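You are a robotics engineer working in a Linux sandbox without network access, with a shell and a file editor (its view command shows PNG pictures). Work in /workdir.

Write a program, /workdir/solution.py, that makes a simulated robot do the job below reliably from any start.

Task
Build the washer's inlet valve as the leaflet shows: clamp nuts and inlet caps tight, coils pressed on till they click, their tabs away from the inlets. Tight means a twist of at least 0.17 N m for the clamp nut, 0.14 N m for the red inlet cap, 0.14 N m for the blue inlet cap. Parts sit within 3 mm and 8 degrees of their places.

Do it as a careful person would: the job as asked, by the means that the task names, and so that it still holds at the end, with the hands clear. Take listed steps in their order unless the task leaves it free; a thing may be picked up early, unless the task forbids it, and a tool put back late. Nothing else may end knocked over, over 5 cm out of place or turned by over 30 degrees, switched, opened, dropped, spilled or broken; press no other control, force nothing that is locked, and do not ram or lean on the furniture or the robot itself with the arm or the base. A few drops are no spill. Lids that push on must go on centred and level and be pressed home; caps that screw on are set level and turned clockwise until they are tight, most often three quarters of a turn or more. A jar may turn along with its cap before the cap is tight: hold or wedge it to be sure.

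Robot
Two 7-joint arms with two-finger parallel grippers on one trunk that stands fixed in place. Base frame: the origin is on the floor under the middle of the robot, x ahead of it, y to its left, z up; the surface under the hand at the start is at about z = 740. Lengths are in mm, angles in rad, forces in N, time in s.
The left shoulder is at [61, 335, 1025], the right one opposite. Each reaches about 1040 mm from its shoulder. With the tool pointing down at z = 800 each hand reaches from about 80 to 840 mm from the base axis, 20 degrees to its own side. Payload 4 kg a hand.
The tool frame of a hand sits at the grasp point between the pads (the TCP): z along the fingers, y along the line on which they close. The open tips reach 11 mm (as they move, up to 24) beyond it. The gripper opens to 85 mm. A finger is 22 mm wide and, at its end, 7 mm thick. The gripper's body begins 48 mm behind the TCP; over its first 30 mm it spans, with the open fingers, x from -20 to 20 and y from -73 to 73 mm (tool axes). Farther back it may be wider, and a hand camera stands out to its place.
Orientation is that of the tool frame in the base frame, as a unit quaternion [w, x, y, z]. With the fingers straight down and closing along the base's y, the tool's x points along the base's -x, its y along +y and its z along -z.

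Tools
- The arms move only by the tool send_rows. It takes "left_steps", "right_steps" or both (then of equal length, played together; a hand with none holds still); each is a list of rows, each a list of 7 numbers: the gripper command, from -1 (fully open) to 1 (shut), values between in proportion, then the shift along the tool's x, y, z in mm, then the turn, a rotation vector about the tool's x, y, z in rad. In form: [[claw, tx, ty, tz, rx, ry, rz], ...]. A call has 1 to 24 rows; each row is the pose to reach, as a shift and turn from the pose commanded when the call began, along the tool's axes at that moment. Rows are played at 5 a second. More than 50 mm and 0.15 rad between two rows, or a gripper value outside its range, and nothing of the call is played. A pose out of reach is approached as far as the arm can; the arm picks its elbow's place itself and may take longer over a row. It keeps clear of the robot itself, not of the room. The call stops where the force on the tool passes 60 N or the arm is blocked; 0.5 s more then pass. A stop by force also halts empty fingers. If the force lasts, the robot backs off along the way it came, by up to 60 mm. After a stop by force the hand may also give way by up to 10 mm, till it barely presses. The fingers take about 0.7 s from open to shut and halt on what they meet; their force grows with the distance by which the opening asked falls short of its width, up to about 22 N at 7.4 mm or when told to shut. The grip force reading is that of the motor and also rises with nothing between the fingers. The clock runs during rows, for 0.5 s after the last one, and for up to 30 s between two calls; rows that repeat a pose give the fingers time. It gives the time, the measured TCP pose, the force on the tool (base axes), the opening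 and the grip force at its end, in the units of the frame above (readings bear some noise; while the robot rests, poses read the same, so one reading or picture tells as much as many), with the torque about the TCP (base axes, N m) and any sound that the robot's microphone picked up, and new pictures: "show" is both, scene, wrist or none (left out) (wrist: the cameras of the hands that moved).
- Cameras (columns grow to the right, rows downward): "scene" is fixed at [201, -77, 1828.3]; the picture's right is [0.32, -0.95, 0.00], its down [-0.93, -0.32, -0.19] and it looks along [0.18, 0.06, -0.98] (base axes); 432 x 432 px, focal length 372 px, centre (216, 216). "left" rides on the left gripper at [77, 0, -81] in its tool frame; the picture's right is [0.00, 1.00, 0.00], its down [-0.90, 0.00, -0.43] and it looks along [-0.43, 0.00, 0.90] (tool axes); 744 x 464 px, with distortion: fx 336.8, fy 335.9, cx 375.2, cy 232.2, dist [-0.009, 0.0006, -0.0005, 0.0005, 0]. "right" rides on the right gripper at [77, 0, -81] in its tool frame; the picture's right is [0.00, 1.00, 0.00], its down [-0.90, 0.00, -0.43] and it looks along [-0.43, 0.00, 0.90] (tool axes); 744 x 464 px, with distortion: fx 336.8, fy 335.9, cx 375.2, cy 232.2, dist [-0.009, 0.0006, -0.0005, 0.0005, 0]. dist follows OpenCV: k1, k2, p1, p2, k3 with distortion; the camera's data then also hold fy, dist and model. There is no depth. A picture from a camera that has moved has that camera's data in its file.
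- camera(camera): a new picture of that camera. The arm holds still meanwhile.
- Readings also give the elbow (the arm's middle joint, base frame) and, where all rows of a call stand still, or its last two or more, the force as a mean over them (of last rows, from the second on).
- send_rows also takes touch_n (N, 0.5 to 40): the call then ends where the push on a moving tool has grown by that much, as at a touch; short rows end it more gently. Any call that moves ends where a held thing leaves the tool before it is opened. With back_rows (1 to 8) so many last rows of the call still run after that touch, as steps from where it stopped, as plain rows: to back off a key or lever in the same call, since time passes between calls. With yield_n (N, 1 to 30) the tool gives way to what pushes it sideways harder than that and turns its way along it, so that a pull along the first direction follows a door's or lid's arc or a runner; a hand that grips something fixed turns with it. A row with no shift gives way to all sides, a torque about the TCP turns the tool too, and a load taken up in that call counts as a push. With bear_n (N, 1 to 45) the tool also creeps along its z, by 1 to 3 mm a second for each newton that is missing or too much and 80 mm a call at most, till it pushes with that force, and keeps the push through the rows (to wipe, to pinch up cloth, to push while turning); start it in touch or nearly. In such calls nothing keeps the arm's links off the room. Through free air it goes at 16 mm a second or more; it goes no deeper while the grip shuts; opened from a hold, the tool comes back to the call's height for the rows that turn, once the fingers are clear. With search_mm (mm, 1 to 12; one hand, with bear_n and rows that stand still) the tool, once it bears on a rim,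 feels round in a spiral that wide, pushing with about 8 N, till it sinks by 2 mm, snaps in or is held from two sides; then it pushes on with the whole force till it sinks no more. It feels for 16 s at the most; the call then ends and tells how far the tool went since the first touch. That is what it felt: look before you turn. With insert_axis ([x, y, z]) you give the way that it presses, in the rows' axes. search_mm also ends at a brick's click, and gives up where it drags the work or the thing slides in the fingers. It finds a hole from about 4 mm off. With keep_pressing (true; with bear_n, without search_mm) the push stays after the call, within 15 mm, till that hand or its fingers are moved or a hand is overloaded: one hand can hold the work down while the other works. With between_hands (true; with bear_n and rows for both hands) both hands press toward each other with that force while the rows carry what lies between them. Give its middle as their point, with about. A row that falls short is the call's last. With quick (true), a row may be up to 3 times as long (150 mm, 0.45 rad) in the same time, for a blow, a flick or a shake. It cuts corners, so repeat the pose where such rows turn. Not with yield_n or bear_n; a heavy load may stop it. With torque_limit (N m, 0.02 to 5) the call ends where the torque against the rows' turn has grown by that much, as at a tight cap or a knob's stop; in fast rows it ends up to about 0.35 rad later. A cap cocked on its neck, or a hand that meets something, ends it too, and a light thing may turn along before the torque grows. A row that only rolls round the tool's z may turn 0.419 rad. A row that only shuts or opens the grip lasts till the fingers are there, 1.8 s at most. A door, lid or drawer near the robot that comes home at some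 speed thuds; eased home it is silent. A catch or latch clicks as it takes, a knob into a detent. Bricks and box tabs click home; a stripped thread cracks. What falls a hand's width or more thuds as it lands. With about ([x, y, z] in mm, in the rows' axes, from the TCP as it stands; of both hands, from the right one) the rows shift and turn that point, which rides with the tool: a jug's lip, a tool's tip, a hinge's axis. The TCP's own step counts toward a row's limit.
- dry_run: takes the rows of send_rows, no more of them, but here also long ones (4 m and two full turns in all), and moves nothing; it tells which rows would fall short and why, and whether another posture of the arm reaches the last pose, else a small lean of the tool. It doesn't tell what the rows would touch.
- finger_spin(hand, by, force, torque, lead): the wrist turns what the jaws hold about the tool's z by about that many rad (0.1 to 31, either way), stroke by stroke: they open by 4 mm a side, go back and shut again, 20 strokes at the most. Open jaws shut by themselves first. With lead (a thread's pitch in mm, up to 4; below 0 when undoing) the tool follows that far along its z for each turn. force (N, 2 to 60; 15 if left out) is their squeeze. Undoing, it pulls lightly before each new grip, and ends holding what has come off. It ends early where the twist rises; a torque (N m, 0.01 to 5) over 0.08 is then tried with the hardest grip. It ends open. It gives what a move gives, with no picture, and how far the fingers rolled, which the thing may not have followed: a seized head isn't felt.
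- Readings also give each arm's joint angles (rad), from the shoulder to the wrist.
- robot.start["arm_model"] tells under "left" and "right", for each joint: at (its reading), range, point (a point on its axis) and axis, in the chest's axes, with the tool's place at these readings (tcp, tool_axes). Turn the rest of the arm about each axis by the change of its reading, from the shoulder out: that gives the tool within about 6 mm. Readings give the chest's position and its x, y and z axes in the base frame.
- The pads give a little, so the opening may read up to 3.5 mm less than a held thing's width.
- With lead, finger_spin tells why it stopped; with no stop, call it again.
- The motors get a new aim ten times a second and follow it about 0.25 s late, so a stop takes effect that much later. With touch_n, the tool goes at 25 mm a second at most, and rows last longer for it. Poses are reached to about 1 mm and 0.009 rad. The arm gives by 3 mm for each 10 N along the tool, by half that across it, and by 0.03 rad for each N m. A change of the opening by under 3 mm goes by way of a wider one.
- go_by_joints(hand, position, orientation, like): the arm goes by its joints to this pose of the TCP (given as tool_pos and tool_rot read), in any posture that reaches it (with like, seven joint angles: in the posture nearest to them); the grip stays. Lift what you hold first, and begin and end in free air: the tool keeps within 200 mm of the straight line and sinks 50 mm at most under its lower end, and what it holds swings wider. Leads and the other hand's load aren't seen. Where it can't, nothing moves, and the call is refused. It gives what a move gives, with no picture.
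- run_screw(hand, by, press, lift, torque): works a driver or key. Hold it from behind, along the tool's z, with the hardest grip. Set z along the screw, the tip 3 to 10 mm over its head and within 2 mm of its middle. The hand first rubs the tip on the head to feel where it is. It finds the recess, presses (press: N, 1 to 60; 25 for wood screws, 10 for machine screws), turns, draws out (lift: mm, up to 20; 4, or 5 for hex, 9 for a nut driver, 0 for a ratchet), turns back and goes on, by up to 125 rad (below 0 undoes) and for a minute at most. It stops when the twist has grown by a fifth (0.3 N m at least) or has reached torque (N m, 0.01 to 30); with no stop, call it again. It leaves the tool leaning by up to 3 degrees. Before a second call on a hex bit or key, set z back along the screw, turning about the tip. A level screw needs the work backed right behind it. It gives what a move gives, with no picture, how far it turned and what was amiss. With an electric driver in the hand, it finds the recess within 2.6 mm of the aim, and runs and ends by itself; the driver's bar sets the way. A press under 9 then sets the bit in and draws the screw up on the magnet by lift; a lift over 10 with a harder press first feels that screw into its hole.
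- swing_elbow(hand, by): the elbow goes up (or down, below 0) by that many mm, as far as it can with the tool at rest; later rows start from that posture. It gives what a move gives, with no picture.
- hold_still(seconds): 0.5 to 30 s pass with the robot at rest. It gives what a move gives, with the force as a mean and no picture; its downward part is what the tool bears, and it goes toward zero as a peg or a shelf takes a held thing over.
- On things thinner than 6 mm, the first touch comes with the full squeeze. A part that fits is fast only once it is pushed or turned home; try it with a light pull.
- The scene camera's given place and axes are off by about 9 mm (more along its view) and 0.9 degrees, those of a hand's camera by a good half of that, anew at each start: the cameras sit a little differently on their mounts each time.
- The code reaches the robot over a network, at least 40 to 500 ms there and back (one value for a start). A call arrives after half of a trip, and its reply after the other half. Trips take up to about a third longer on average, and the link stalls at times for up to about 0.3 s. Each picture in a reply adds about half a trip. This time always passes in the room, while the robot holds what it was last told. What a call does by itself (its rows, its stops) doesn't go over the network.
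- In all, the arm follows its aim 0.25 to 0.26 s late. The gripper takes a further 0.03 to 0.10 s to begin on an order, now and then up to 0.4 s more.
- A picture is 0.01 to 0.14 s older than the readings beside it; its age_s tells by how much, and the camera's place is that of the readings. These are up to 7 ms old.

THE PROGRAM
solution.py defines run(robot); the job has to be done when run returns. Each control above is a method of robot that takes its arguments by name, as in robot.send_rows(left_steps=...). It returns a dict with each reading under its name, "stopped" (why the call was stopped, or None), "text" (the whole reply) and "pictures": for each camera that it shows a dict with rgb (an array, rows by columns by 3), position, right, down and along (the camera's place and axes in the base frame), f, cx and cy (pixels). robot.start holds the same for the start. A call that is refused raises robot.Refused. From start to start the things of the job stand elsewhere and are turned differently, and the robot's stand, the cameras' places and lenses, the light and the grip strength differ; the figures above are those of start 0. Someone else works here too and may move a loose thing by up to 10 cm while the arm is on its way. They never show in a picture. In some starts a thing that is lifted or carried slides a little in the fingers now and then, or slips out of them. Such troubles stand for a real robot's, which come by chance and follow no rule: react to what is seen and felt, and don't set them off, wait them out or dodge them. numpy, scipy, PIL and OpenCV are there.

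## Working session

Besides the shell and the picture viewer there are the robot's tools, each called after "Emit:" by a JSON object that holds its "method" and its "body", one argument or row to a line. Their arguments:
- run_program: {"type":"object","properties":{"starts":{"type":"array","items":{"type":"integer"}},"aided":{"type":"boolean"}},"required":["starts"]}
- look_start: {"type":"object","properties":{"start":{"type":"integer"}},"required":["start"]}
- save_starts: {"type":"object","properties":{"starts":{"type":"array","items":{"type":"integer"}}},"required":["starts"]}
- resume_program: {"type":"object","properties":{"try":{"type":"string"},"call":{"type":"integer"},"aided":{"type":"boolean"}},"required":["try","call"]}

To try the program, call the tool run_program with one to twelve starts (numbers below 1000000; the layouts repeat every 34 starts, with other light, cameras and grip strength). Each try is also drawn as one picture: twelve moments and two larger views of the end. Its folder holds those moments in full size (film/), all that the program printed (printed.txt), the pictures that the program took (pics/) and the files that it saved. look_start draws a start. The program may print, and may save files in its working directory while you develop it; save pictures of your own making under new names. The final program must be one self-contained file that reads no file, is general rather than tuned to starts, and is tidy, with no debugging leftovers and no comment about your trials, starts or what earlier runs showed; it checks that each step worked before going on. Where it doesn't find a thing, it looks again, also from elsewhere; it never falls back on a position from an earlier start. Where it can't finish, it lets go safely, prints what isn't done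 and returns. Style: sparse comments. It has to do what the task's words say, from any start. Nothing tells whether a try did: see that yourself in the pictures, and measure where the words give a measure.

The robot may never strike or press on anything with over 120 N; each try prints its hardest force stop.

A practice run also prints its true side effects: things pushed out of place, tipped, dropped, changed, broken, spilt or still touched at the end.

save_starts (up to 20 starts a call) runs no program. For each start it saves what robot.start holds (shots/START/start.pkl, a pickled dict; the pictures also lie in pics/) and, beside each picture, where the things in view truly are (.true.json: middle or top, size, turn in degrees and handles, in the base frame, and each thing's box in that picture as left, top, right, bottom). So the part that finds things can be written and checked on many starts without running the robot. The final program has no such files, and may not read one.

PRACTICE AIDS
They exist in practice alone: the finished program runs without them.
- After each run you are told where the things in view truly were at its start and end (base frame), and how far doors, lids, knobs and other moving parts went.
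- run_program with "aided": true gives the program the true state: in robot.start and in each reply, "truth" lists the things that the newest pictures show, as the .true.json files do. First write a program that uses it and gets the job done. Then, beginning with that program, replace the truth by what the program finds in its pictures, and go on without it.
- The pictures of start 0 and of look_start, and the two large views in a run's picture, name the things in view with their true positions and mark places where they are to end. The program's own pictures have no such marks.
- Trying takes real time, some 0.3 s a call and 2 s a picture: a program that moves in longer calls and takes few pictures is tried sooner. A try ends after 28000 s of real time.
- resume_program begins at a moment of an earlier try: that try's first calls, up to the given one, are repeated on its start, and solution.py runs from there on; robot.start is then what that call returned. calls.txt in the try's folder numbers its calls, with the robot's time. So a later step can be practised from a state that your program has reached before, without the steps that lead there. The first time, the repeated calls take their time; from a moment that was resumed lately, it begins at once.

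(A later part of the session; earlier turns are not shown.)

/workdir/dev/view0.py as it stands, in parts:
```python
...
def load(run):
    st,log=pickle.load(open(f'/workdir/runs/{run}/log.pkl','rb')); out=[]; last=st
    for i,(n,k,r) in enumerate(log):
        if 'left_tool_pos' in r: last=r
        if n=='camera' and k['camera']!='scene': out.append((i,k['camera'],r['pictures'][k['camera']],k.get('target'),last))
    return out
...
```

```bash
cd /workdir; cat dev/view0.py; cat dev/calib.py; cat dev/base0.py
```

```text
from geom import *
import pickle
@functools.lru_cache(4)
def straightening(fx, fy, cx, cy, dist, size):
    K = np.array([[fx, 0, cx], [0, fy, cy], [0, 0, 1]])
    return cv2.initUndistortRectifyMap(K, np.array(dist), None, K, size, cv2.CV_32FC1)

def sample(image, uv):
    flat = np.ascontiguousarray(uv, np.float32).reshape(-1, uv.shape[-2], 2)
    out = cv2.remap(image, flat, None, cv2.INTER_LINEAR, borderMode=cv2.BORDER_REPLICATE)
    return out.reshape(uv.shape[:-1] + image.shape[2:])

class View:
    def __init__(s, pic, mount=None, gap=85):
        s.f = np.array([pic['f'], pic.get('fy', pic['f'])]); s.c = np.array([pic['cx'], pic['cy']])
        h, w = pic['rgb'].shape[:2]; s.size=np.array([w,h])
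        maps = straightening(*s.f, *s.c, tuple(pic.get('dist', [0]*5)), (w, h))
        s.rgb = cv2.remap(pic['rgb'], *maps, cv2.INTER_CUBIC, borderMode=cv2.BORDER_REPLICATE)
        s.img = cv2.GaussianBlur(s.rgb.astype('f4'), (0, 0), 0.6)
        U,_,V=np.linalg.svd(np.array([pic['right'], pic['down'], pic['along']]).T)
        s.given = Pose(pic['position'], U@V)
        s.pose = s.given if mount is None else s.given.nudged(mount)
        m=np.zeros((h,w),'uint8')
        cv2.fillPoly(m,[np.array([(0,410),(100,375),(150,365),(215,285),(265,285),(265,355),(205,464),(0,464)]),np.array([(744,410),(644,375),(594,365),(534,285),(484,285),(484,355),(545,464),(744,464)])],1)
        m[:3]=m[-3:]=1;m[:,:3]=m[:,-3:]=1
        s.free=1-m.astype('f4')
    def project(s, P, pose=None):
        q = (pose or s.pose).local(P)
        return q[..., :2] / np.maximum(q[..., 2:],1) * s.f + s.c
    def rays(s, uv):
        q=(uv-s.c)/s.f
        return unit(np.concatenate([q,np.ones_like(q[...,:1])],-1)) @ s.pose.R.T
    def match(s, P, T, reach):
        uv = s.project(P); t = unit(s.project(P + 0.1*T) - uv); n = t[:, ::-1] * [1, -1]
        k = np.arange(-reach-1.5, reach+1.6, 0.5)
        line = uv[:, None] + k[:, None] * n[:, None]
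        prof = sum(sample(s.img, line + d * t[:, None]) for d in (-1, 0, 1)) / 3
        g = np.linalg.norm(prof[:, 2:] - prof[:, :-2], axis=2) / (prof.mean((1, 2))[:, None] + 25)
        k = k[2:-2]; l, m, r = g[:, :-2], g[:, 1:-1], g[:, 2:]
        merit = np.where((m >= l) & (m > r), np.sqrt(m) * np.exp(-0.5 * (k / (0.6*reach)) ** 2), 0)
        j = merit.argmax(1); i = np.arange(len(j))
        l, m, r = l[i, j], m[i, j], r[i, j]
        off = k[j] + 0.25 * np.clip((l - r) / np.minimum(l - 2*m + r, -1e-9), -1, 1)
        w = (merit[i, j] > 0) * np.clip((m - 0.02) / 0.08, 0, 1) * (sample(s.free, uv[None])[0] > 0.99)
        return uv + off[:, None] * n, n, w

def load(run):
    st,log=pickle.load(open(f'/workdir/runs/{run}/log.pkl','rb')); out=[]; last=st
    for i,(n,k,r) in enumerate(log):
        if 'left_tool_pos' in r: last=r
        if n=='camera' and k['camera']!='scene': out.append((i,k['camera'],r['pictures'][k['camera']],k.get('target'),last))
    return out
def draw(v,P,centre,half,px=400,extra=None):
    u=v.project(centre); s=px/(2*half*v.f[0]/v.pose.local(centre)[2])
    A=np.array([[1/s,0,u[0]-px/2/s],[0,1/s,u[1]-px/2/s]])
    im=cv2.warpAffine(v.rgb[...,::-1],A,(px,px),flags=cv2.INTER_CUBIC|cv2.WARP_INVERSE_MAP)
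    im=(255*(im/255.)**0.75).astype('uint8')
    for q in (v.project(P)-u)*s+px/2: cv2.circle(im,tuple(int(x*16) for x in q),12,(255,0,255),-1,cv2.LINE_AA,4)
    return im[::-1,::-1]
def grid(T,n,name):
    T=list(T)
    while len(T)%n: T.append(T[0]*0)
    cv2.imwrite(name,np.vstack([np.hstack(T[i:i+n]) for i in range(0,len(T),n)]))
from shapes import *
from view0 import *
COL=np.zeros((13,3))+100
for m,c in {SLATE:(70,72,80),WHITE:(170,165,155),RED:(140,30,30),BLUE:(30,60,120),GREEN:(50,120,60),MAT:(85,105,130),STEEL:(110,110,110),TABLE:(115,118,110),BLACK:(40,40,40)}.items(): COL[m]=c
def climb(score,x,spread,rounds=6,n=120):
    rng=np.random.default_rng(0); x=np.array(x,float); spread=np.array(spread,float)
    for _ in range(rounds):
        c=x+rng.standard_normal((n,len(x)))*spread; c[0]=x
        best=c[np.argsort(-score(c))[:n//8]]
        x=best.mean(0); spread=0.7*best.std(0)+0.3*spread
    return x,score(x[None])[0]
def gn(res,x,w,sig,it=2):
    for _ in range(it):
        r=res(x); J=np.array([(res(x+e*1e-3)-r)/1e-3 for e in np.eye(len(x))]).T
        W=w/(1+(r/sig)**2); x=x-np.linalg.solve((J.T*W)@J+1e-3*np.eye(len(x)),(J.T*W)@r)
    return x,res(x)
def pattern(eye,step):
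    g=np.stack(np.meshgrid(np.arange(-80,81,step),np.arange(-135,136,step),[14]),-1).reshape(-1,3); d=unit(g-eye)
    t,m=cast(VALVE,eye,d); t=np.where(m<0,-eye[2]/d[:,2],t)
    return (eye+t[:,None]*d).astype('f4'),np.log(COL[np.where(m<0,MAT,m)]+15).astype('f4')
def placed(P,c,z=752):
    a=np.radians(c[:,2:3]); co,si=np.cos(a),np.sin(a)
    return np.stack([c[:,:1]+co*P[:,0]-si*P[:,1],c[:,1:2]+si*P[:,0]+co*P[:,1],z+P[:,2]+0*a],-1)
def likeness(v,W,want,blur):
    key=('b',blur)
    if key not in v.__dict__.setdefault('cache',{}): v.cache[key]=np.dstack([cv2.GaussianBlur(np.log(v.img+15),(0,0),blur),v.free])
    s=sample(v.cache[key],v.project(W)); w=s[...,3:]; n=w.sum(1,keepdims=True)+1e-3
    a=s[...,:3]-(s[...,:3]*w).sum(1,keepdims=True)/n; b=want-(want*w).sum(1,keepdims=True)/n
    a=a-0.6*a.mean(2,keepdims=True); b=b-0.6*b.mean(2,keepdims=True)
    return (a*b*w).sum((1,2))/np.sqrt((a*a*w).sum((1,2))*(b*b*w).sum((1,2))+1e-3)*np.sqrt(w.mean((1,2)))
def find_valve(views):
    P,want=pattern(np.array([0,0,5000.]),13)
    c=np.stack(np.meshgrid(np.arange(320,780,14),np.arange(-260,300,14),np.arange(-40,41,10)),-1).reshape(-1,3).astype('f4')
    f=lambda c,blur=5: sum(likeness(v,placed(P,c),want,blur) for v in views)/len(views)
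    sc=np.concatenate([f(c[i:i+1000]) for i in range(0,len(c),1000)])
    P,want=pattern(np.array([0,0,5000.]),7)
    return climb(lambda c:f(c,3),c[sc.argmax()],[8,8,5])
fp=lambda f: Pose(f[:3],spin(f[3]))
def calibrate(views,f):
    pats=[pattern(fp([*f[:2],752,f[2]]).local(v.given.p),7) for v in views]
    for v in views: v.pose=v.given
    def sc(c): return sum(likeness(v,placed(P,c)-(c[:,3:]@v.given.R.T)[:,None],want,2.5) for v,(P,want) in zip(views,pats))/len(views)
    x,s=climb(sc,[*f,0,0,0],[5,5,1.5,4,4,6],10,64)
    x=np.r_[x[:2],752,x[2],x[3:],0,0,0]
    for reach in (6,4,3,2,2,2):
        C=[]; fx=fp(x)
        for v in views:
            v.pose=v.given.nudged(x[4:]); P,T,st=outline(VALVE,fx.local(v.pose.p),4.)
            C.append((v,P,*v.match(fx(P),T@fx.R.T,reach),st))
        def res(x): return np.concatenate([((v.project(fp(x)(P),v.given.nudged(x[4:]))-q)*n).sum(1) for v,P,q,n,w,s in C]+[x[4:7]/5,x[7:]/.5,(x[2:3]-752)/3])
        x,r=gn(res,x,np.concatenate([c[4]*(0.3+0.7*c[5]) for c in C]+[np.ones(7)]),reach/3)
    for v in views: v.pose=v.given.nudged(x[4:])
    return x,s,np.median(abs(r))
def quat(q): return Rotation.from_quat(np.roll(q,-1)).as_matrix()
if __name__=='__main__':
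    import time
    np.set_printoptions(precision=2,suppress=True,linewidth=200)
    O=[]
    for i in range(34):
        st=pickle.load(open(f'../shots/{i}/start.pkl','rb')); V=[View(st['pictures'][h]) for h in ('left','right')]; t=time.time()
        f,s=find_valve(V); print(i,f,round(s,2),round(time.time()-t,1),end=' | ' if i%3<2 else '\n'); O.append(f)
    np.save('valves.npy',O); cal={}
    for run,i in (('004_start0',0),('006_start4',4),('006_start19',19),('006_start1',1),('006_start6',6)):
        for h in ('left','right'):
            L=[x for x in load(run) if x[1]==h]
            if not L: continue
            bias=np.mean([np.array(x[2]['position'])-x[4][h+'_tool_pos']-quat(x[4][h+'_tool_rot'])@[77,0,-81] for x in L],0)
            V=[View(x[2]) for x in (L[:4] if i else L[6:])]
            for v in V: v.given=v.given.moved(-bias)
            t=time.time(); x,s,r=calibrate(V,O[i]); print(run,h,bias,x,round(s,2),round(r,2),round(time.time()-t,1)); cal[run,h]=(bias,x)
    pickle.dump(cal,open('cal.pkl','wb'))
import numpy as np, cv2, time, json, pickle
from scipy.spatial.transform import Rotation as Rot

def quat_R(q): return Rot.from_quat([q[1],q[2],q[3],q[0]]).as_matrix()
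def rv(v): return Rot.from_rotvec(np.asarray(v,float)).as_matrix()
DOWN=np.array([[-1,0,0],[0,1,0],[0,0,-1.]])
def down(yaw=0,pitch=0,roll=0): return rv([0,0,np.radians(yaw)])@rv([0,-np.radians(pitch),0])@rv([np.radians(roll),0,0])@DOWN
class Bot:
    def __init__(s,robot):
        s.r=robot; s.last=dict(robot.start); s.claw={'left':-1,'right':-1}
    def upd(s,d):
        s.last.update(d); return d
    def pose(s,h): return np.array(s.last[h+'_tool_pos'],float), quat_R(s.last[h+'_tool_rot'])
    def gap(s,h,g): s.claw[h]=float(np.clip(1-2*g/85,-1,1))
    def go(s,h,p=None,R=None,step=40,astep=0.14,hold=0,**kw):
        p0,R0=s.pose(h)
        p=p0 if p is None else np.array(p,float); R=R0 if R is None else R
        d=R0.T@(p-p0); w=Rot.from_matrix(R0.T@R).as_rotvec()
        n=int(max(1,np.ceil(np.linalg.norm(d)/step),np.ceil(np.linalg.norm(w)/astep)))
        if n+hold>24:
            s.go(h,p0+(p-p0)*0.5,R0@rv(w*0.5),step,astep); return s.go(h,p,R,step,astep,hold,**kw)
        rows=[[s.claw[h],*map(float,d*min(1,(i+1)/n)),*map(float,w*min(1,(i+1)/n))] for i in range(n+hold)]
        r=s.upd(s.r.send_rows(**{h+'_steps':rows},**kw))
        if r['stopped']: print('STOPPED',r['stopped'])
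        return r
    def pic(s,h):
        r=s.upd(s.r.camera(camera=h)); return r['pictures'][h]
    def look(s,h,target,dist,R):
        along=R@np.array([-0.431,0,0.902]); c=np.array(target,float)-along*dist
        s.go(h,c-R@np.array([77,0,-81.]),R,hold=1)
        return s.pic(h)
class Logged:
    def __init__(s,robot):
        s._r=robot; s.start=robot.start; s.Refused=robot.Refused; s.log=[]
    def __getattr__(s,n):
        f=getattr(s._r,n)
        def g(**kw):
            r=f(**kw); s.log.append((n,kw,r)); return r
        return g
    def save(s): pickle.dump((s.start,s.log),open('log.pkl','wb'))
```

```bash
cd /workdir; cat solution.py | tail -70; sed -n '50,200p' runs/007_start0/printed.txt | cut -c1-420; cat dev/fitparts.py
```

```text
import numpy as np, cv2, time, json, pickle
from scipy.spatial.transform import Rotation as Rot

def quat_R(q): return Rot.from_quat([q[1],q[2],q[3],q[0]]).as_matrix()
def rv(v): return Rot.from_rotvec(np.asarray(v,float)).as_matrix()
DOWN=np.array([[-1,0,0],[0,1,0],[0,0,-1.]])
def down(yaw=0,pitch=0,roll=0): return rv([0,0,np.radians(yaw)])@rv([0,-np.radians(pitch),0])@rv([np.radians(roll),0,0])@DOWN
class Bot:
    def __init__(s,robot):
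        s.r=robot; s.last=dict(robot.start); s.claw={'left':-1,'right':-1}
    def upd(s,d):
        s.last.update(d); return d
    def pose(s,h): return np.array(s.last[h+'_tool_pos'],float), quat_R(s.last[h+'_tool_rot'])
    def gap(s,h,g): s.claw[h]=float(np.clip(1-2*g/85,-1,1))
    def go(s,h,p=None,R=None,step=40,astep=0.14,hold=0,**kw):
        p0,R0=s.pose(h)
        p=p0 if p is None else np.array(p,float); R=R0 if R is None else R
        d=R0.T@(p-p0); w=Rot.from_matrix(R0.T@R).as_rotvec()
        n=int(max(1,np.ceil(np.linalg.norm(d)/step),np.ceil(np.linalg.norm(w)/astep)))
        if n+hold>24:
            s.go(h,p0+(p-p0)*0.5,R0@rv(w*0.5),step,astep); return s.go(h,p,R,step,astep,hold,**kw)
        rows=[[s.claw[h],*map(float,d*min(1,(i+1)/n)),*map(float,w*min(1,(i+1)/n))] for i in range(n+hold)]
        r=s.upd(s.r.send_rows(**{h+'_steps':rows},**kw))
        if r['stopped']: print('STOPPED',r['stopped'])
        return r
    def pic(s,h):
        r=s.upd(s.r.camera(camera=h)); return r['pictures'][h]
    def look(s,h,target,dist,R):
        along=R@np.array([-0.431,0,0.902]); c=np.array(target,float)-along*dist
        s.go(h,c-R@np.array([77,0,-81.]),R,hold=1)
        return s.pic(h)
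class Logged:
    def __init__(s,robot):
        s._r=robot; s.start=robot.start; s.Refused=robot.Refused; s.log=[]
    def __getattr__(s,n):
        f=getattr(s._r,n)
        def g(**kw):
            r=f(**kw); s.log.append((n,kw,r)); return r
        return g
    def save(s): pickle.dump((s.start,s.log),open('log.pkl','wb'))
def run(robot):
    np.set_printoptions(precision=2,suppress=True,linewidth=200)
    b=Bot(robot); h='right'
    b.go('left',[400,350,1050],down(20))
    b.go(h,[520,-230,880],down(-60),hold=1)
    c=b.pic(h); R0=b.pose(h)[1]; c0=np.array(c['position']); p0=b.pose(h)[0]; cmd=np.zeros(3)
    def mv(d,n=1,hold=0,pic=False,**kw):
        nonlocal cmd
        d=np.array(d,float); rows=[[b.claw[h],*(R0.T@d*min(1,(i+1)/n)),0,0,0] for i in range(n+hold)]
        r=b.upd(robot.send_rows(right_steps=rows,**kw,**(dict(show='wrist') if pic else {}))); cmd=cmd+d
        print(d,'err',b.pose(h)[0]-p0-cmd,1000*Rot.from_matrix(b.pose(h)[1]@R0.T).as_rotvec(),r['right_contact_force'],r['time'],r['stopped'] or '')
        return r
    for ax in range(3):
        for s in (1,1,1,-1,-1,-1,0,0.4,0.4,-.8): mv(np.eye(3)[ax]*s)
    for k in range(3):
        mv([0,0,-20],2); mv([0,0,0]); mv([0,0,20],2); mv([0,0,0],hold=4)
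    mv([30,0,0],2); mv([-30,0,0],2); mv([-30,0,0],2); mv([30,0,0],2); mv([0,0,-10],8); mv([0,0,-10],8); mv([0,0,-10],8);
    r=robot.dry_run(right_steps=[[-1,-100,0,0,0,0,0],[-1,-600,0,0,0,0,0],[-1,0,0,0,0,0,-3.]]); print(r)
    r=robot.dry_run(right_steps=[[-1,-100,0,0,0,0,0],[-1,0,0,0,0,0,2.5],[-1,0,0,0,0,0,4.]]); print(r)
    b.gap(h,0); b.go(h,[470,-230,800],down(-60),hold=3)
    r=b.go(h,[470,-230,765],down(-60),touch_n=3); print({k:v for k,v in r.items() if k.startswith('right') or k in('stopped','time')}); print(r['text'][:200])
    for i in range(2): r=b.upd(robot.hold_still(seconds=0.5)); print(r['right_tool_pos'],r['right_contact_force'])
    mv([0,0,0]); print(b.pose(h)[0]); mv([0,0,5]); print(b.pose(h)[0])
    r=b.upd(robot.send_rows(right_steps=[[1,0,0,0,0,0,0]]*12,bear_n=8)); print({k:v for k,v in r.items() if k not in('text','pictures') and not k.startswith('left')})
    mv([0,0,0]); print(b.pose(h)[0]); mv([0,0,5]); print(b.pose(h)[0])
    r=b.upd(robot.send_rows(right_steps=[[1,0,0,0,0,0,0]]*4,bear_n=8,search_mm=2)); print({k:v for k,v in r.items() if k not in('text','pictures') and not k.startswith('left')})
    mv([0,0,0]); print(b.pose(h)[0]); mv([0,0,30]); print(b.pose(h)[0])
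{'stopped': None, 'text': 'right hand would fall short: row 2, 3 (row 2: joint 4 at its end (1 is at the shoulder); short by 174.0 mm and 0.0 rad; another posture of the arm reaches the last pose)', 'right hand would fall short': 'row 2, 3 (row 2: joint 4 at its end (1 is at the shoulder); short by 174.0 mm and 0.0 rad; another posture of the arm reaches the last pose)', 'truth': [{'name': 'rubber diaphragm', 'centre
{'stopped': None, 'text': 'every row is in reach', 'every row is in reach': '', 'truth': [{'name': 'rubber diaphragm', 'centre': [456.0, 376.0, 746.0], 'size': [24.0, 24.0, 12.0], 'yaw': -55.0, 'tilt': 0, 'foot_top_z': [740.0, 752.0]}, {'name': 'steel plunger', 'centre': [447.0, 326.0, 752.0], 'size': [8.0, 8.0, 25.0], 'yaw': 0.0, 'tilt': 0, 'foot_top_z': [740.0, 765.0]}, {'name': 'plunger guide', 'centre': [448.0, 2
STOPPED stopped in row 1 (right hand): the force on the tool changed by as much as was asked; the commanded pose now lies on the row's line, as far along as the tool got
{'stopped': "stopped in row 1 (right hand): the force on the tool changed by as much as was asked; the commanded pose now lies on the row's line, as far along as the tool got", 'time': 58.0, 'right_tool_pos': [469.1, -230.2, 776.0], 'right_tool_rot': [-0.002, 0.5, 0.866, -0.001], 'right_contact_force': [-0.2, 0.0, 2.1], 'right_torque': [0.0, 0.0, -0.01], 'right_finger_gap': 0.0, 'right_gripper_force': 12.5, 'right_jo
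time: 58.0
left_tool_pos: [400.8, 349.3, 1048.9]
left_tool_rot: [0.001, -0.174, 0.985, 0.001]
left_contact_force: [0.5, 0.0, 0.8]
left_torque: [0.0, 0.0, 0.01]
left_finger_gap: 85.3
left_gripper_force
[469.6, -230.3, 776.0] [-0.2, 0.7, -0.5]
[469.5, -230.3, 776.0] [0.4, 0.0, -0.3]
[0. 0. 0.] err [-51.   -0.1 -73.5] [-3.46  2.   -2.73] [0.5, -0.6, -0.1] 61.1 
[ 469.5 -230.2  776. ]
[0. 0. 5.] err [-51.1  -0.4 -73.9] [-3.46  2.   -2.73] [0.2, 0.0, 0.1] 61.9 
[ 469.4 -230.5  780.6]
{'stopped': None, 'time': 65.0, 'right_tool_pos': [469.1, -230.3, 775.6], 'right_tool_rot': [0.0, 0.5, 0.866, -0.001], 'right_contact_force': [-1.6, 0.8, 7.3], 'right_mean force': [-1.49, -0.22, 6.99], 'right_torque': [0.0, 0.05, 0.01], 'right_finger_gap': 0.0, 'right_gripper_force': 12.3, 'right_joint angles': [-0.204, 0.792, -0.665, 1.918, 0.75, 0.7, 1.175], 'right_elbow': [347.6, -396.9, 1323.1], "right joints all
[0. 0. 0.] err [-51.4  -0.2 -78.9] [-3.46  2.   -2.73] [-2.3, -0.6, 7.1] 65.8 
[ 469.1 -230.3  775.6]
[0. 0. 5.] err [-51.   -0.3 -81.7] [-3.46  2.   -2.73] [0.5, -0.2, 0.2] 66.7 
[ 469.5 -230.4  777.8]
{'stopped': None, 'time': 83.9, 'right_tool_pos': [469.1, -230.7, 775.8], 'right_tool_rot': [0.003, 0.499, 0.866, 0.003], 'right_contact_force': [1.9, -0.2, 6.3], 'right_mean force': [-0.39, -0.3, 7.95], 'right_torque': [0.02, 0.0, -0.06], 'right_finger_gap': 0.0, 'right_gripper_force': 12.2, 'right_joint angles': [-0.201, 0.784, -0.653, 1.929, 0.75, 0.679, 1.176], 'right_elbow': [348.1, -392.8, 1324.0], "right joint
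[0. 0. 0.] err [-51.3  -0.6 -83.7] [-1.26 -6.2  -1.  ] [1.8, -0.2, 6.6] 84.7 
[ 469.2 -230.7  775.8]
[ 0.  0. 30.] err [-53.4  -1.6 -86.3] [ 0.    0.01 -7.19] [0.0, -0.4, 0.2] 85.5 
[ 467.1 -231.7  803.2]
from calib import *
import json,collections
np.set_printoptions(precision=2,suppress=True,linewidth=200)
DIM={'diaphragm':dict(r=12.,h=11.,ro=9.3,ri=5.2,H=12.,f=6.),'plunger':dict(r=4.,h=23.8,rt=2.8,H=25.),
'guide':dict(r=16.5,h=11.,rt=6.3,H=44.,ri=13.,d=8.),'nut':dict(rb=7.,h=10.,r=12.5,H=20.,ri=3.3),
'coil':dict(r=14.5,H=26.,ri=7.,tx=20.,ty=7.5,z0=14.,z1=25.,sx=27.,s0=16.,s1=23.,sy=4.),'screen':dict(rb=8.3,h=11.,r=11.5,h2=13.,rs=3.5,H=25.),'cap':dict(r=17.2,H=33.,ri=14.)}
def shape(n,d,c=RED):
    d=type('D',(),d)
    if n=='diaphragm': return [Lathe([(0,0,BLACK),(d.r,0,BLACK),(d.r,d.h,BLACK),(d.ro,d.h,WHITE),(d.ro,d.H,WHITE),(d.ri,d.H,BLACK),(d.ri,d.f,STEEL),(0,d.f,0)])]
    if n=='plunger': return [Lathe([(0,0,STEEL),(d.r,0,STEEL),(d.r,d.h,STEEL),(d.rt,d.H,STEEL),(0,d.H,0)])]
    if n=='guide': return [Lathe([(0,d.d,CREAM),(d.ri,d.d,CREAM),(d.ri,0,CREAM),(d.r,0,CREAM),(d.r,d.h,CREAM),(d.rt,d.h,CREAM),(d.rt,d.H,CREAM),(0,d.H,0)])]
    if n=='nut': return [Lathe([(d.ri,0,BRASS),(d.rb,0,BRASS),(d.rb,d.h,BRASS),(d.r,d.h,BRASS),(d.r,d.H,BRASS),(d.ri,d.H,BLACK),(d.ri,0,0)])]
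    if n=='screen': return [Lathe([(0,0,STEEL),(d.rb,0,STEEL),(d.rb,d.h,YELLOW),(d.r,d.h,YELLOW),(d.r,d.h2,YELLOW),(d.rs,d.h2,YELLOW),(d.rs,d.H,YELLOW),(0,d.H,0)])]
    if n=='cap': return [Lathe([(0,28,c),(d.ri,28,c),(d.ri,0,c),(d.r,0,c),(d.r,d.H,c),(0,d.H,0)])]
    if n=='coil': return [Lathe([(d.ri,0,STEEL),(d.r,0,c),(d.r,d.H,STEEL),(d.ri,d.H,c),(d.ri,0,0)]),Box((13,d.tx),(-d.ty,d.ty),(d.z0,d.z1),c)]+[Box((d.tx,d.sx),(k*d.sy-.4,k*d.sy+.4),(d.s0,d.s1),BRASS) for k in (1,-1)]
def icp(S,pose,V,reaches,free):
    for reach in reaches:
        C=[]
        for v in V:
            P,T,st=outline(S,pose.local(v.pose.p),2.); C.append((v,P,*v.match(pose(P),T@pose.R.T,reach),st))
        res=lambda x: np.concatenate([((v.project(pose.nudged(x*free)(P))-q)*n).sum(1) for v,P,q,n,w,s in C])
        w=np.concatenate([c[4]*(.4+.6*c[5]) for c in C]); x,r=gn(res,np.zeros(6),w,reach/3); pose=pose.nudged(x*free)
    return pose,(w*np.exp(-r*r/1.)).sum(),C
def data():
    cal=pickle.load(open('cal.pkl','rb')); G=collections.OrderedDict()
    for run in ('006_start19','006_start4','006_start1','006_start6'):
        for i,h,pic,t,l in load(run):
            if t is None or 'plate' in t['name']: continue
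            v=View(pic); b,x=cal[run,h]; v.pose=v.given.moved(-b).nudged(x[4:]); G.setdefault((run,t['name'],t['tilt']),(t,[]))[1].append(v)
    return G
if __name__=='__main__':
    G=data(); PO={}
    for key,(t,V) in G.items():
        n=t['name'].split()[-1]; col={'red':RED,'green':GREEN,'blue':BLUE}.get(t['name'].split()[0],RED); S=shape(n,DIM[n],col); c=np.array(t['centre'],float); tilt=t['tilt']
        if n=='cap':
            if key[0]=='006_start6': c=np.array([683,-202,757.]); tilt=90; col=BLUE
            else: c=np.array([519,-218,768.]); tilt=0
        best=[]
        for a in (range(0,360,20) if 5<tilt<175 else [0]):
          R=spin(a)@turn(Y*np.radians(tilt))
          for roll in (range(0,360,30) if n=='coil' else [0]):
            RR=R@spin(roll); p=Pose(c,RR)@Pose((-6 if n=='coil' else 0,0,-DIM[n]['H']/2))
            p,s,_=icp(S,p,V,(8,3) if n=='coil' and tilt else (10,6,4,2),np.array([1,1,1,tilt>0,tilt>0,n=='coil'])); best.append((s,p))
        best.sort(key=lambda x:-x[0])
        best=[icp(S,p,V,(4,3,2,2),np.array([1,1,1,tilt>0,tilt>0,n=='coil']))[1::-1] for s,p in best[:4]]; s,p=max(best,key=lambda x:x[0])
        PO[key]=(n,col,p); print(key,round(s),p([0,0,DIM[n]['H']/2])-c,round(angle(p.axis,Z)),flush=True)
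    pickle.dump(PO,open('po.pkl','wb'))
    T=[]
    for key,(t,V) in G.items():
        n,col,p=PO[key]
        for v in V[:2]: T.append(draw(v,p(outline(shape(n,DIM[n],col),p.local(v.pose.p),2.5)[0]),p([0,0,DIM[n]['H']/2]),max(DIM[n]['H']*.7,19)+(8 if n=='coil' else 0),200))
    grid(T,8,'../tmp/a.png')
```

View /workdir/start0/pics/000_scene.png

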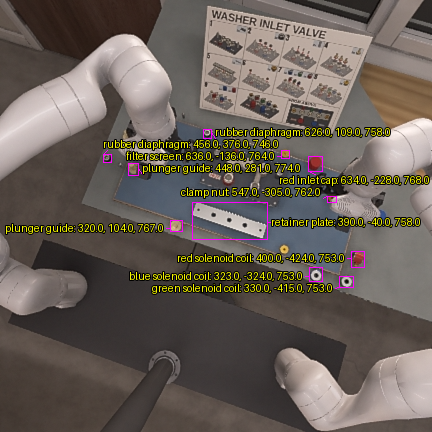

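```bash
cd /workdir; ls runs/006_start4 runs/006_start4/pics runs/004_start0 runs/004_start0/pics runs/005_start0/pics tmp pics | head -220 | tr '\n' ' '; cat shots/11/pics/000_scene.true.json | head -c 1500; ls shots/11/pics
```

```text
pics:  runs/004_start0: calls.txt film film.png log.pkl pics printed.txt solution.py  runs/004_start0/pics: 000_left.json 000_left.png 000_right.json 000_right.png 000_scene.json 000_scene.png 005_right.json 005_right.png 007_right.json 007_right.png 009_right.json 009_right.png 012_right.json 012_right.png 014_right.json 014_right.png 016_right.json 016_right.png 022_right.json 022_right.png 029_right.json 029_right.png 035_right.json 035_right.png 041_right.json 041_right.png 047_right.json 047_right.png 053_right.json 053_right.png 059_right.json 059_right.png 066_right.json 066_right.png 072_right.json 072_right.png  runs/005_start0/pics: 000_left.json 000_left.png 000_right.json 000_right.png 000_scene.json 000_scene.png 011_right.json 011_right.png 014_right.json 014_right.png 016_right.json 016_right.png 017_left.json 017_left.png 019_right.json 019_right.png 020_left.json 020_left.png 023_right.json 023_right.png 024_left.json 024_left.png 026_right.json 026_right.png 029_right.json 029_right.png 031_right.json 031_right.png 033_right.json 033_right.png 036_right.json 036_right.png  runs/006_start4: calls.txt film film.png log.pkl pics printed.txt solution.py  runs/006_start4/pics: 000_left.json 000_left.png 000_right.json 000_right.png 000_scene.json 000_scene.png 007_left.json 007_left.png 011_left.json 011_left.png 014_left.json 014_left.png 018_left.json 018_left.png 026_right.json 026_right.png 029_right.json 029_right.png 033_right.json 033_right.png 037_right.json 037_right.png 043_right.json 043_right.png 047_right.json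 047_right.png 051_right.json 051_right.png 057_right.json 057_right.png 061_right.json 061_right.png 065_right.json 065_right.png 071_right.json 071_right.png 075_right.json 075_right.png 079_right.json 079_right.png  tmp: a.png a.py b.png p0.png p1.png scenes0.png scenes1.png scenes2.png tab.py {"time_s": 0.0, "things": [{"name": "rubber diaphragm", "centre": [452.0, 461.0, 746.0], "size": [24.0, 24.0, 12.0], "yaw": -120.0, "tilt": 0, "foot_top_z": [740.0, 752.0], "box": [146, 111, 155, 121]}, {"name": "steel plunger", "centre": [598.0, 327.0, 764.0], "size": [8.0, 8.0, 25.0], "yaw": -58.0, "tilt": 0, "foot_top_z": [752.0, 777.0]}, {"name": "plunger guide", "centre": [346.0, 392.0, 774.0], "size": [33.0, 33.0, 44.0], "yaw": 19.0, "tilt": 0, "foot_top_z": [752.0, 796.0], "box": [130, 150, 144, 163]}, {"name": "rubber diaphragm", "centre": [460.0, 264.0, 758.0], "size": [24.0, 24.0, 12.0], "yaw": 79.0, "tilt": 0, "foot_top_z": [752.0, 764.0], "box": [197, 156, 206, 166]}, {"name": "steel plunger", "centre": [401.0, 375.0, 764.0], "size": [8.0, 8.0, 25.0], "yaw": 26.0, "tilt": 0, "foot_top_z": [752.0, 777.0]}, {"name": "plunger guide", "centre": [534.0, 395.0, 774.0], "size": [33.0, 33.0, 44.0], "yaw": 90.0, "tilt": 0, "foot_top_z": [752.0, 796.0], "box": [182, 102, 194, 117]}, {"name": "rubber diaphragm", "centre": [523.0, 220.0, 758.0], "size": [24.0, 24.0, 12.0], "yaw": 123.0, "tilt": 0, "foot_top_z": [752.0, 764.0], "box": [226, 152, 235, 162]}, {"name": "steel plunger", "centre": [442.0, -65.0, 764.0], "size": [8.0, 8.0, 25.0], "yaw": -72.0, "tilt": 0, "foot_top_z": [752.0, 777.0]}, {"name": "plunger guide", "centre": [661.0, 90.0, 762.0], "size": [33.0, 33.0, 44.0], "yaw": 1.0, "tilt": 0, "foot_top_z": [740.0, 784.0], "box": [295, 150, 308, 164]}, {"name": "retai000_left.json
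000_left.png
000_left.true.json
000_right.json
000_right.png
000_right.true.json
000_scene.json
000_scene.png
000_scene.true.json
```

```bash
cd /workdir; cat > tmp/a.py <<'E'
import cv2,numpy as np,glob
f=sorted(glob.glob('runs/005_start0/pics/0[1-9]*.png'))
print(f)
T=[cv2.imread(x)[::-1,::-1] for x in f[:6]]
cv2.imwrite('tmp/a.png',np.vstack([np.hstack(T[i:i+2]) for i in (0,2,4)]))
f=sorted(glob.glob('runs/004_start0/pics/0*right.png'))[1:]
T=[cv2.imread(x)[::-1,::-1] for x in f[:6]]
cv2.imwrite('tmp/b.png',np.vstack([np.hstack(T[i:i+2]) for i in (0,2,4)]))
E
python3 tmp/a.py
```

```text
['runs/005_start0/pics/011_right.png', 'runs/005_start0/pics/014_right.png', 'runs/005_start0/pics/016_right.png', 'runs/005_start0/pics/017_left.png', 'runs/005_start0/pics/019_right.png', 'runs/005_start0/pics/020_left.png', 'runs/005_start0/pics/023_right.png', 'runs/005_start0/pics/024_left.png', 'runs/005_start0/pics/026_right.png', 'runs/005_start0/pics/029_right.png', 'runs/005_start0/pics/031_right.png', 'runs/005_start0/pics/033_right.png', 'runs/005_start0/pics/036_right.png']
```

View /workdir/tmp/a.png

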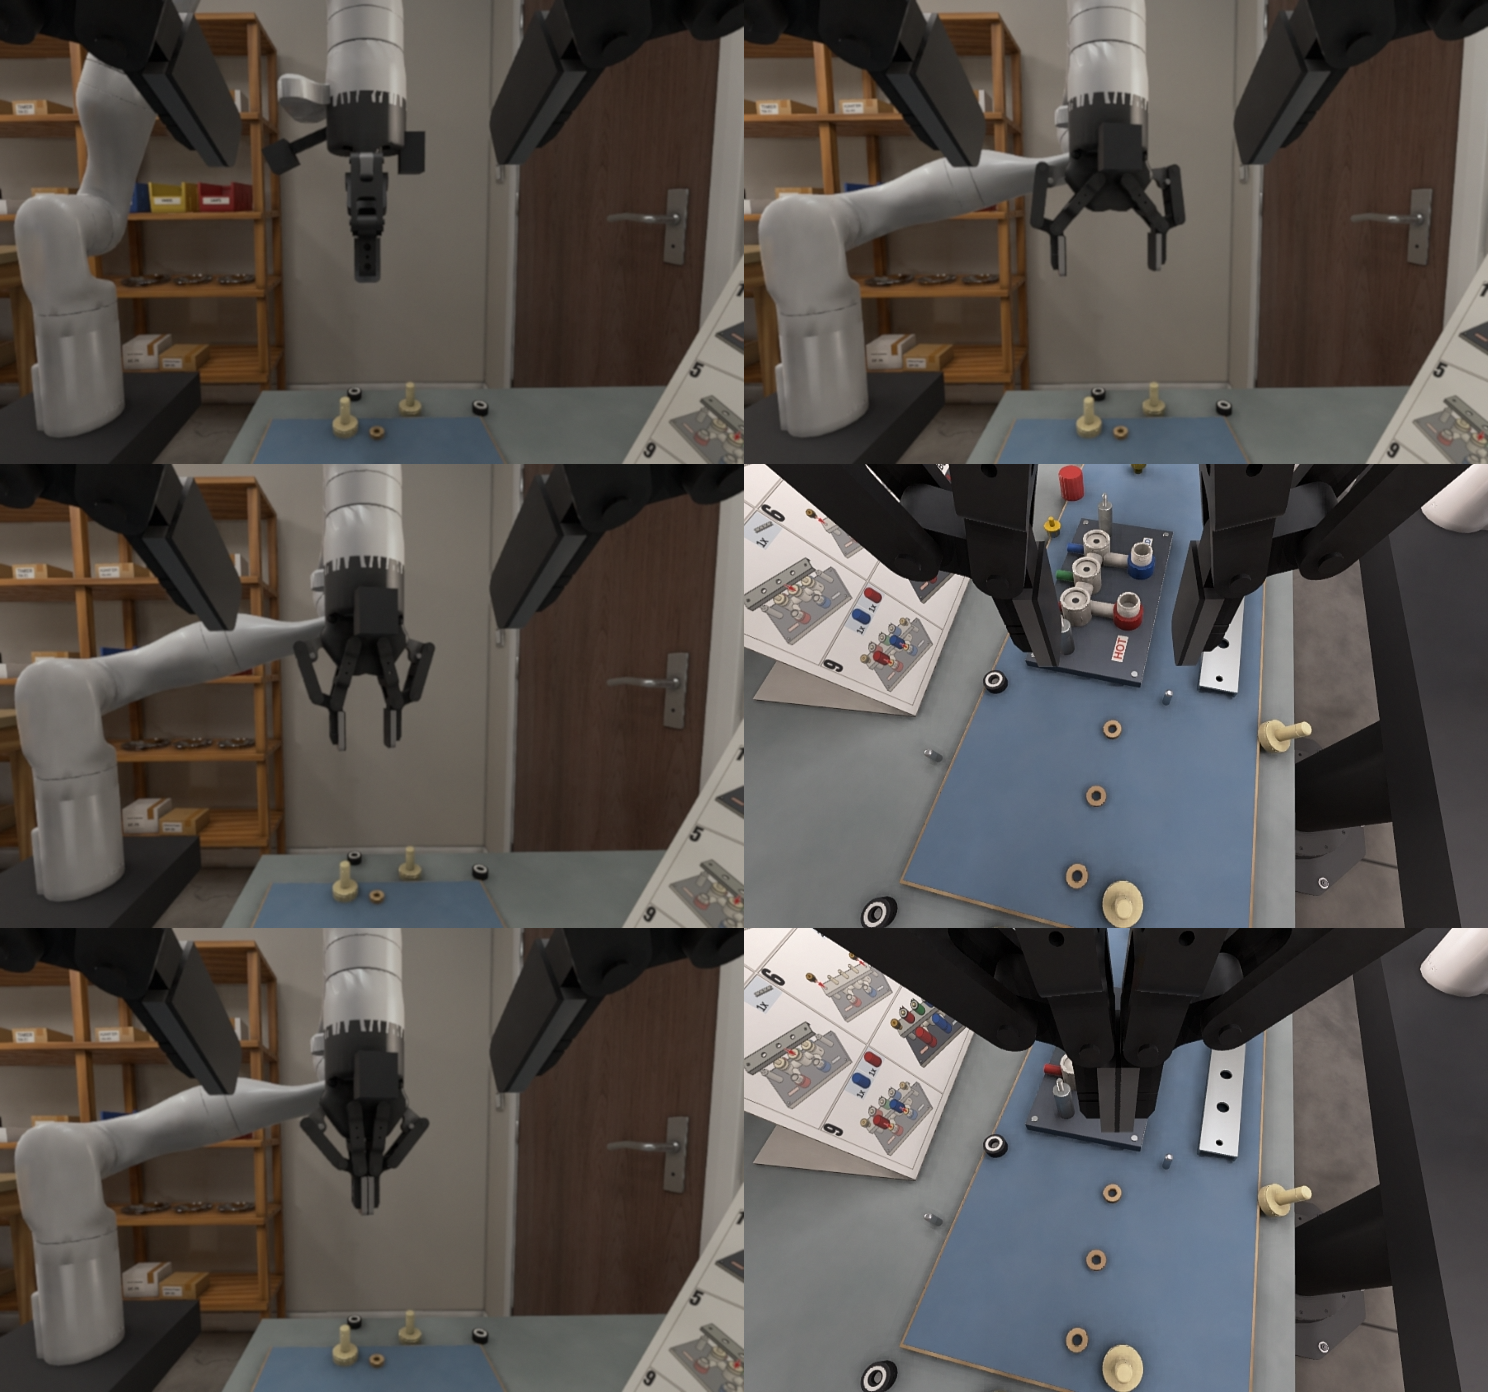

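View /workdir/tmp/b.png

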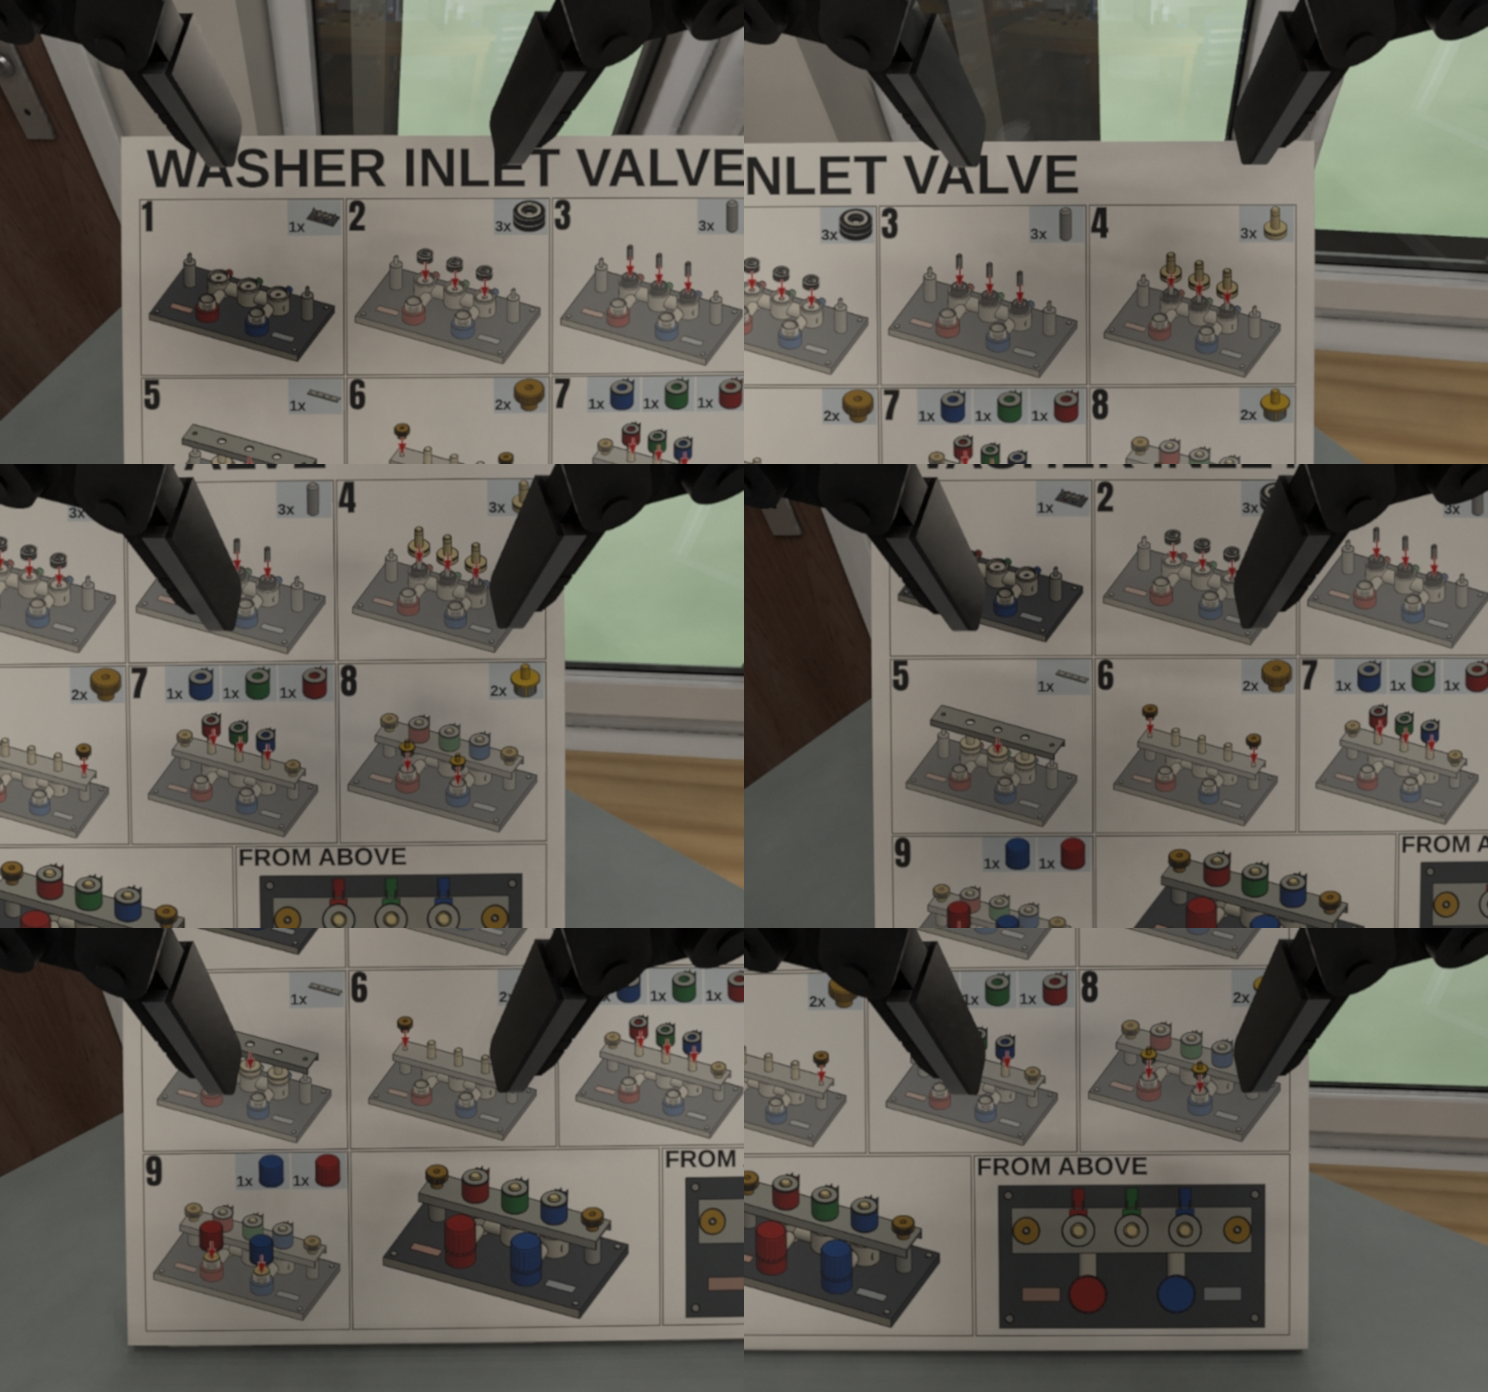

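```bash
cd /workdir; python3 - <<'E'
import pickle,numpy as np
np.set_printoptions(precision=1,suppress=True,linewidth=200)
st=pickle.load(open('shots/11/start.pkl','rb'))
m=st['arm_model']; print(m.keys()); print(str(m['left'])[:1500]); print([k for k in st.keys()])
print(np.load('dev/truevalves.npy')[[11,20,26,30]])
import json
for s in (11,30):
  T={}
  for c in ('scene','left','right'):
    for t in json.load(open(f'shots/{s}/pics/000_{c}.true.json'))['things']: T[(t['name'],*t['centre'])]=t['yaw']
  print(s,len(T),[(k[0].split()[-1] if 'coil' not in k[0] and 'cap' not in k[0] else k[0][:1]+k[0][-4:],*map(int,k[1:])) for k in T])
d=pickle.load(open('dev/po2.pkl','rb')) if 0 else 0
E
```

```text
dict_keys(['left', 'right'])
{'at': [2.36143, -0.76568, 1.37253, 1.4947, 0.76445, 1.76261, 2.26003], 'range': [[-3.05433, 3.05433], [-2.19911, 2.19911], [-3.05433, 3.05433], [0.03491, 2.53073], [-3.05433, 3.05433], [-2.04204, 2.04204], [-3.05433, 3.05433]], 'point': [[60.0, 330.0, -128.4], [63.8, 326.2, 0.0], [171.9, 424.2, 151.7], [271.4, 524.5, 307.7], [397.5, 364.4, 351.8], [463.5, 284.0, 372.0], [463.5, 283.9, 204.6]], 'axis': [[0.0, 0.0, -1.0], [0.7034, -0.7108, 0.0], [0.4926, 0.4875, 0.7209], [0.6409, 0.3572, -0.6794], [0.6245, -0.7573, 0.1909], [0.7715, 0.6362, 0.0], [0.0002, -0.0002, -1.0]], 'slides': [False, False, False, False, False, False, False], 'tcp': [463.5, 283.8, 62.5], 'tool_axes': [[-1.0, -0.0004, -0.0002], [-0.0004, 1.0, -0.0003], [0.0002, -0.0002, -1.0]]}
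['stopped', 'text', 'time', 'left_tool_pos', 'left_tool_rot', 'left_contact_force', 'left_torque', 'left_finger_gap', 'left_gripper_force', 'left_joint angles', 'left_elbow', 'right_tool_pos', 'right_tool_rot', 'right_contact_force', 'right_torque', 'right_finger_gap', 'right_gripper_force', 'right_joint angles', 'right_elbow', 'chest position', 'chest axes', 'pictures', 'arm_model']
[[536.  60.]
 [486. -90.]
 [586.  10.]
 [536.  10.]]
11 16 [('diaphragm', 452, 461, 746), ('plunger', 598, 327, 764), ('guide', 346, 392, 774), ('diaphragm', 460, 264, 758), ('plunger', 401, 375, 764), ('guide', 534, 395, 774), ('diaphragm', 523, 220, 758), ('plunger', 442, -65, 764), ('guide', 661, 90, 762), ('plate', 390, 60, 758), ('screen', 446, -160, 764), ('screen', 533, -206, 764), ('rcoil', 518, -149, 765), ('gcoil', 415, -332, 753), ('bcoil', 545, -256, 765), ('nut', 323, -306, 750)]
30 16 [('diaphragm', 704, 297, 746), ('plunger', 628, 317, 764), ('guide', 658, 72, 762), ('diaphragm', 651, 409, 746), ('plunger', 323, 234, 752), ('guide', 427, 348, 774), ('diaphragm', 364, 416, 746), ('plunger', 670, 30, 752), ('guide', 453, 172, 774), ('plate', 342, -11, 758), ('screen', 438, -241, 764), ('screen', 441, -133, 764), ('rcoil', 516, -242, 765), ('gcoil', 549, -366, 753), ('bcoil', 650, 147, 753), ('nut', 425, 57, 762)]
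```

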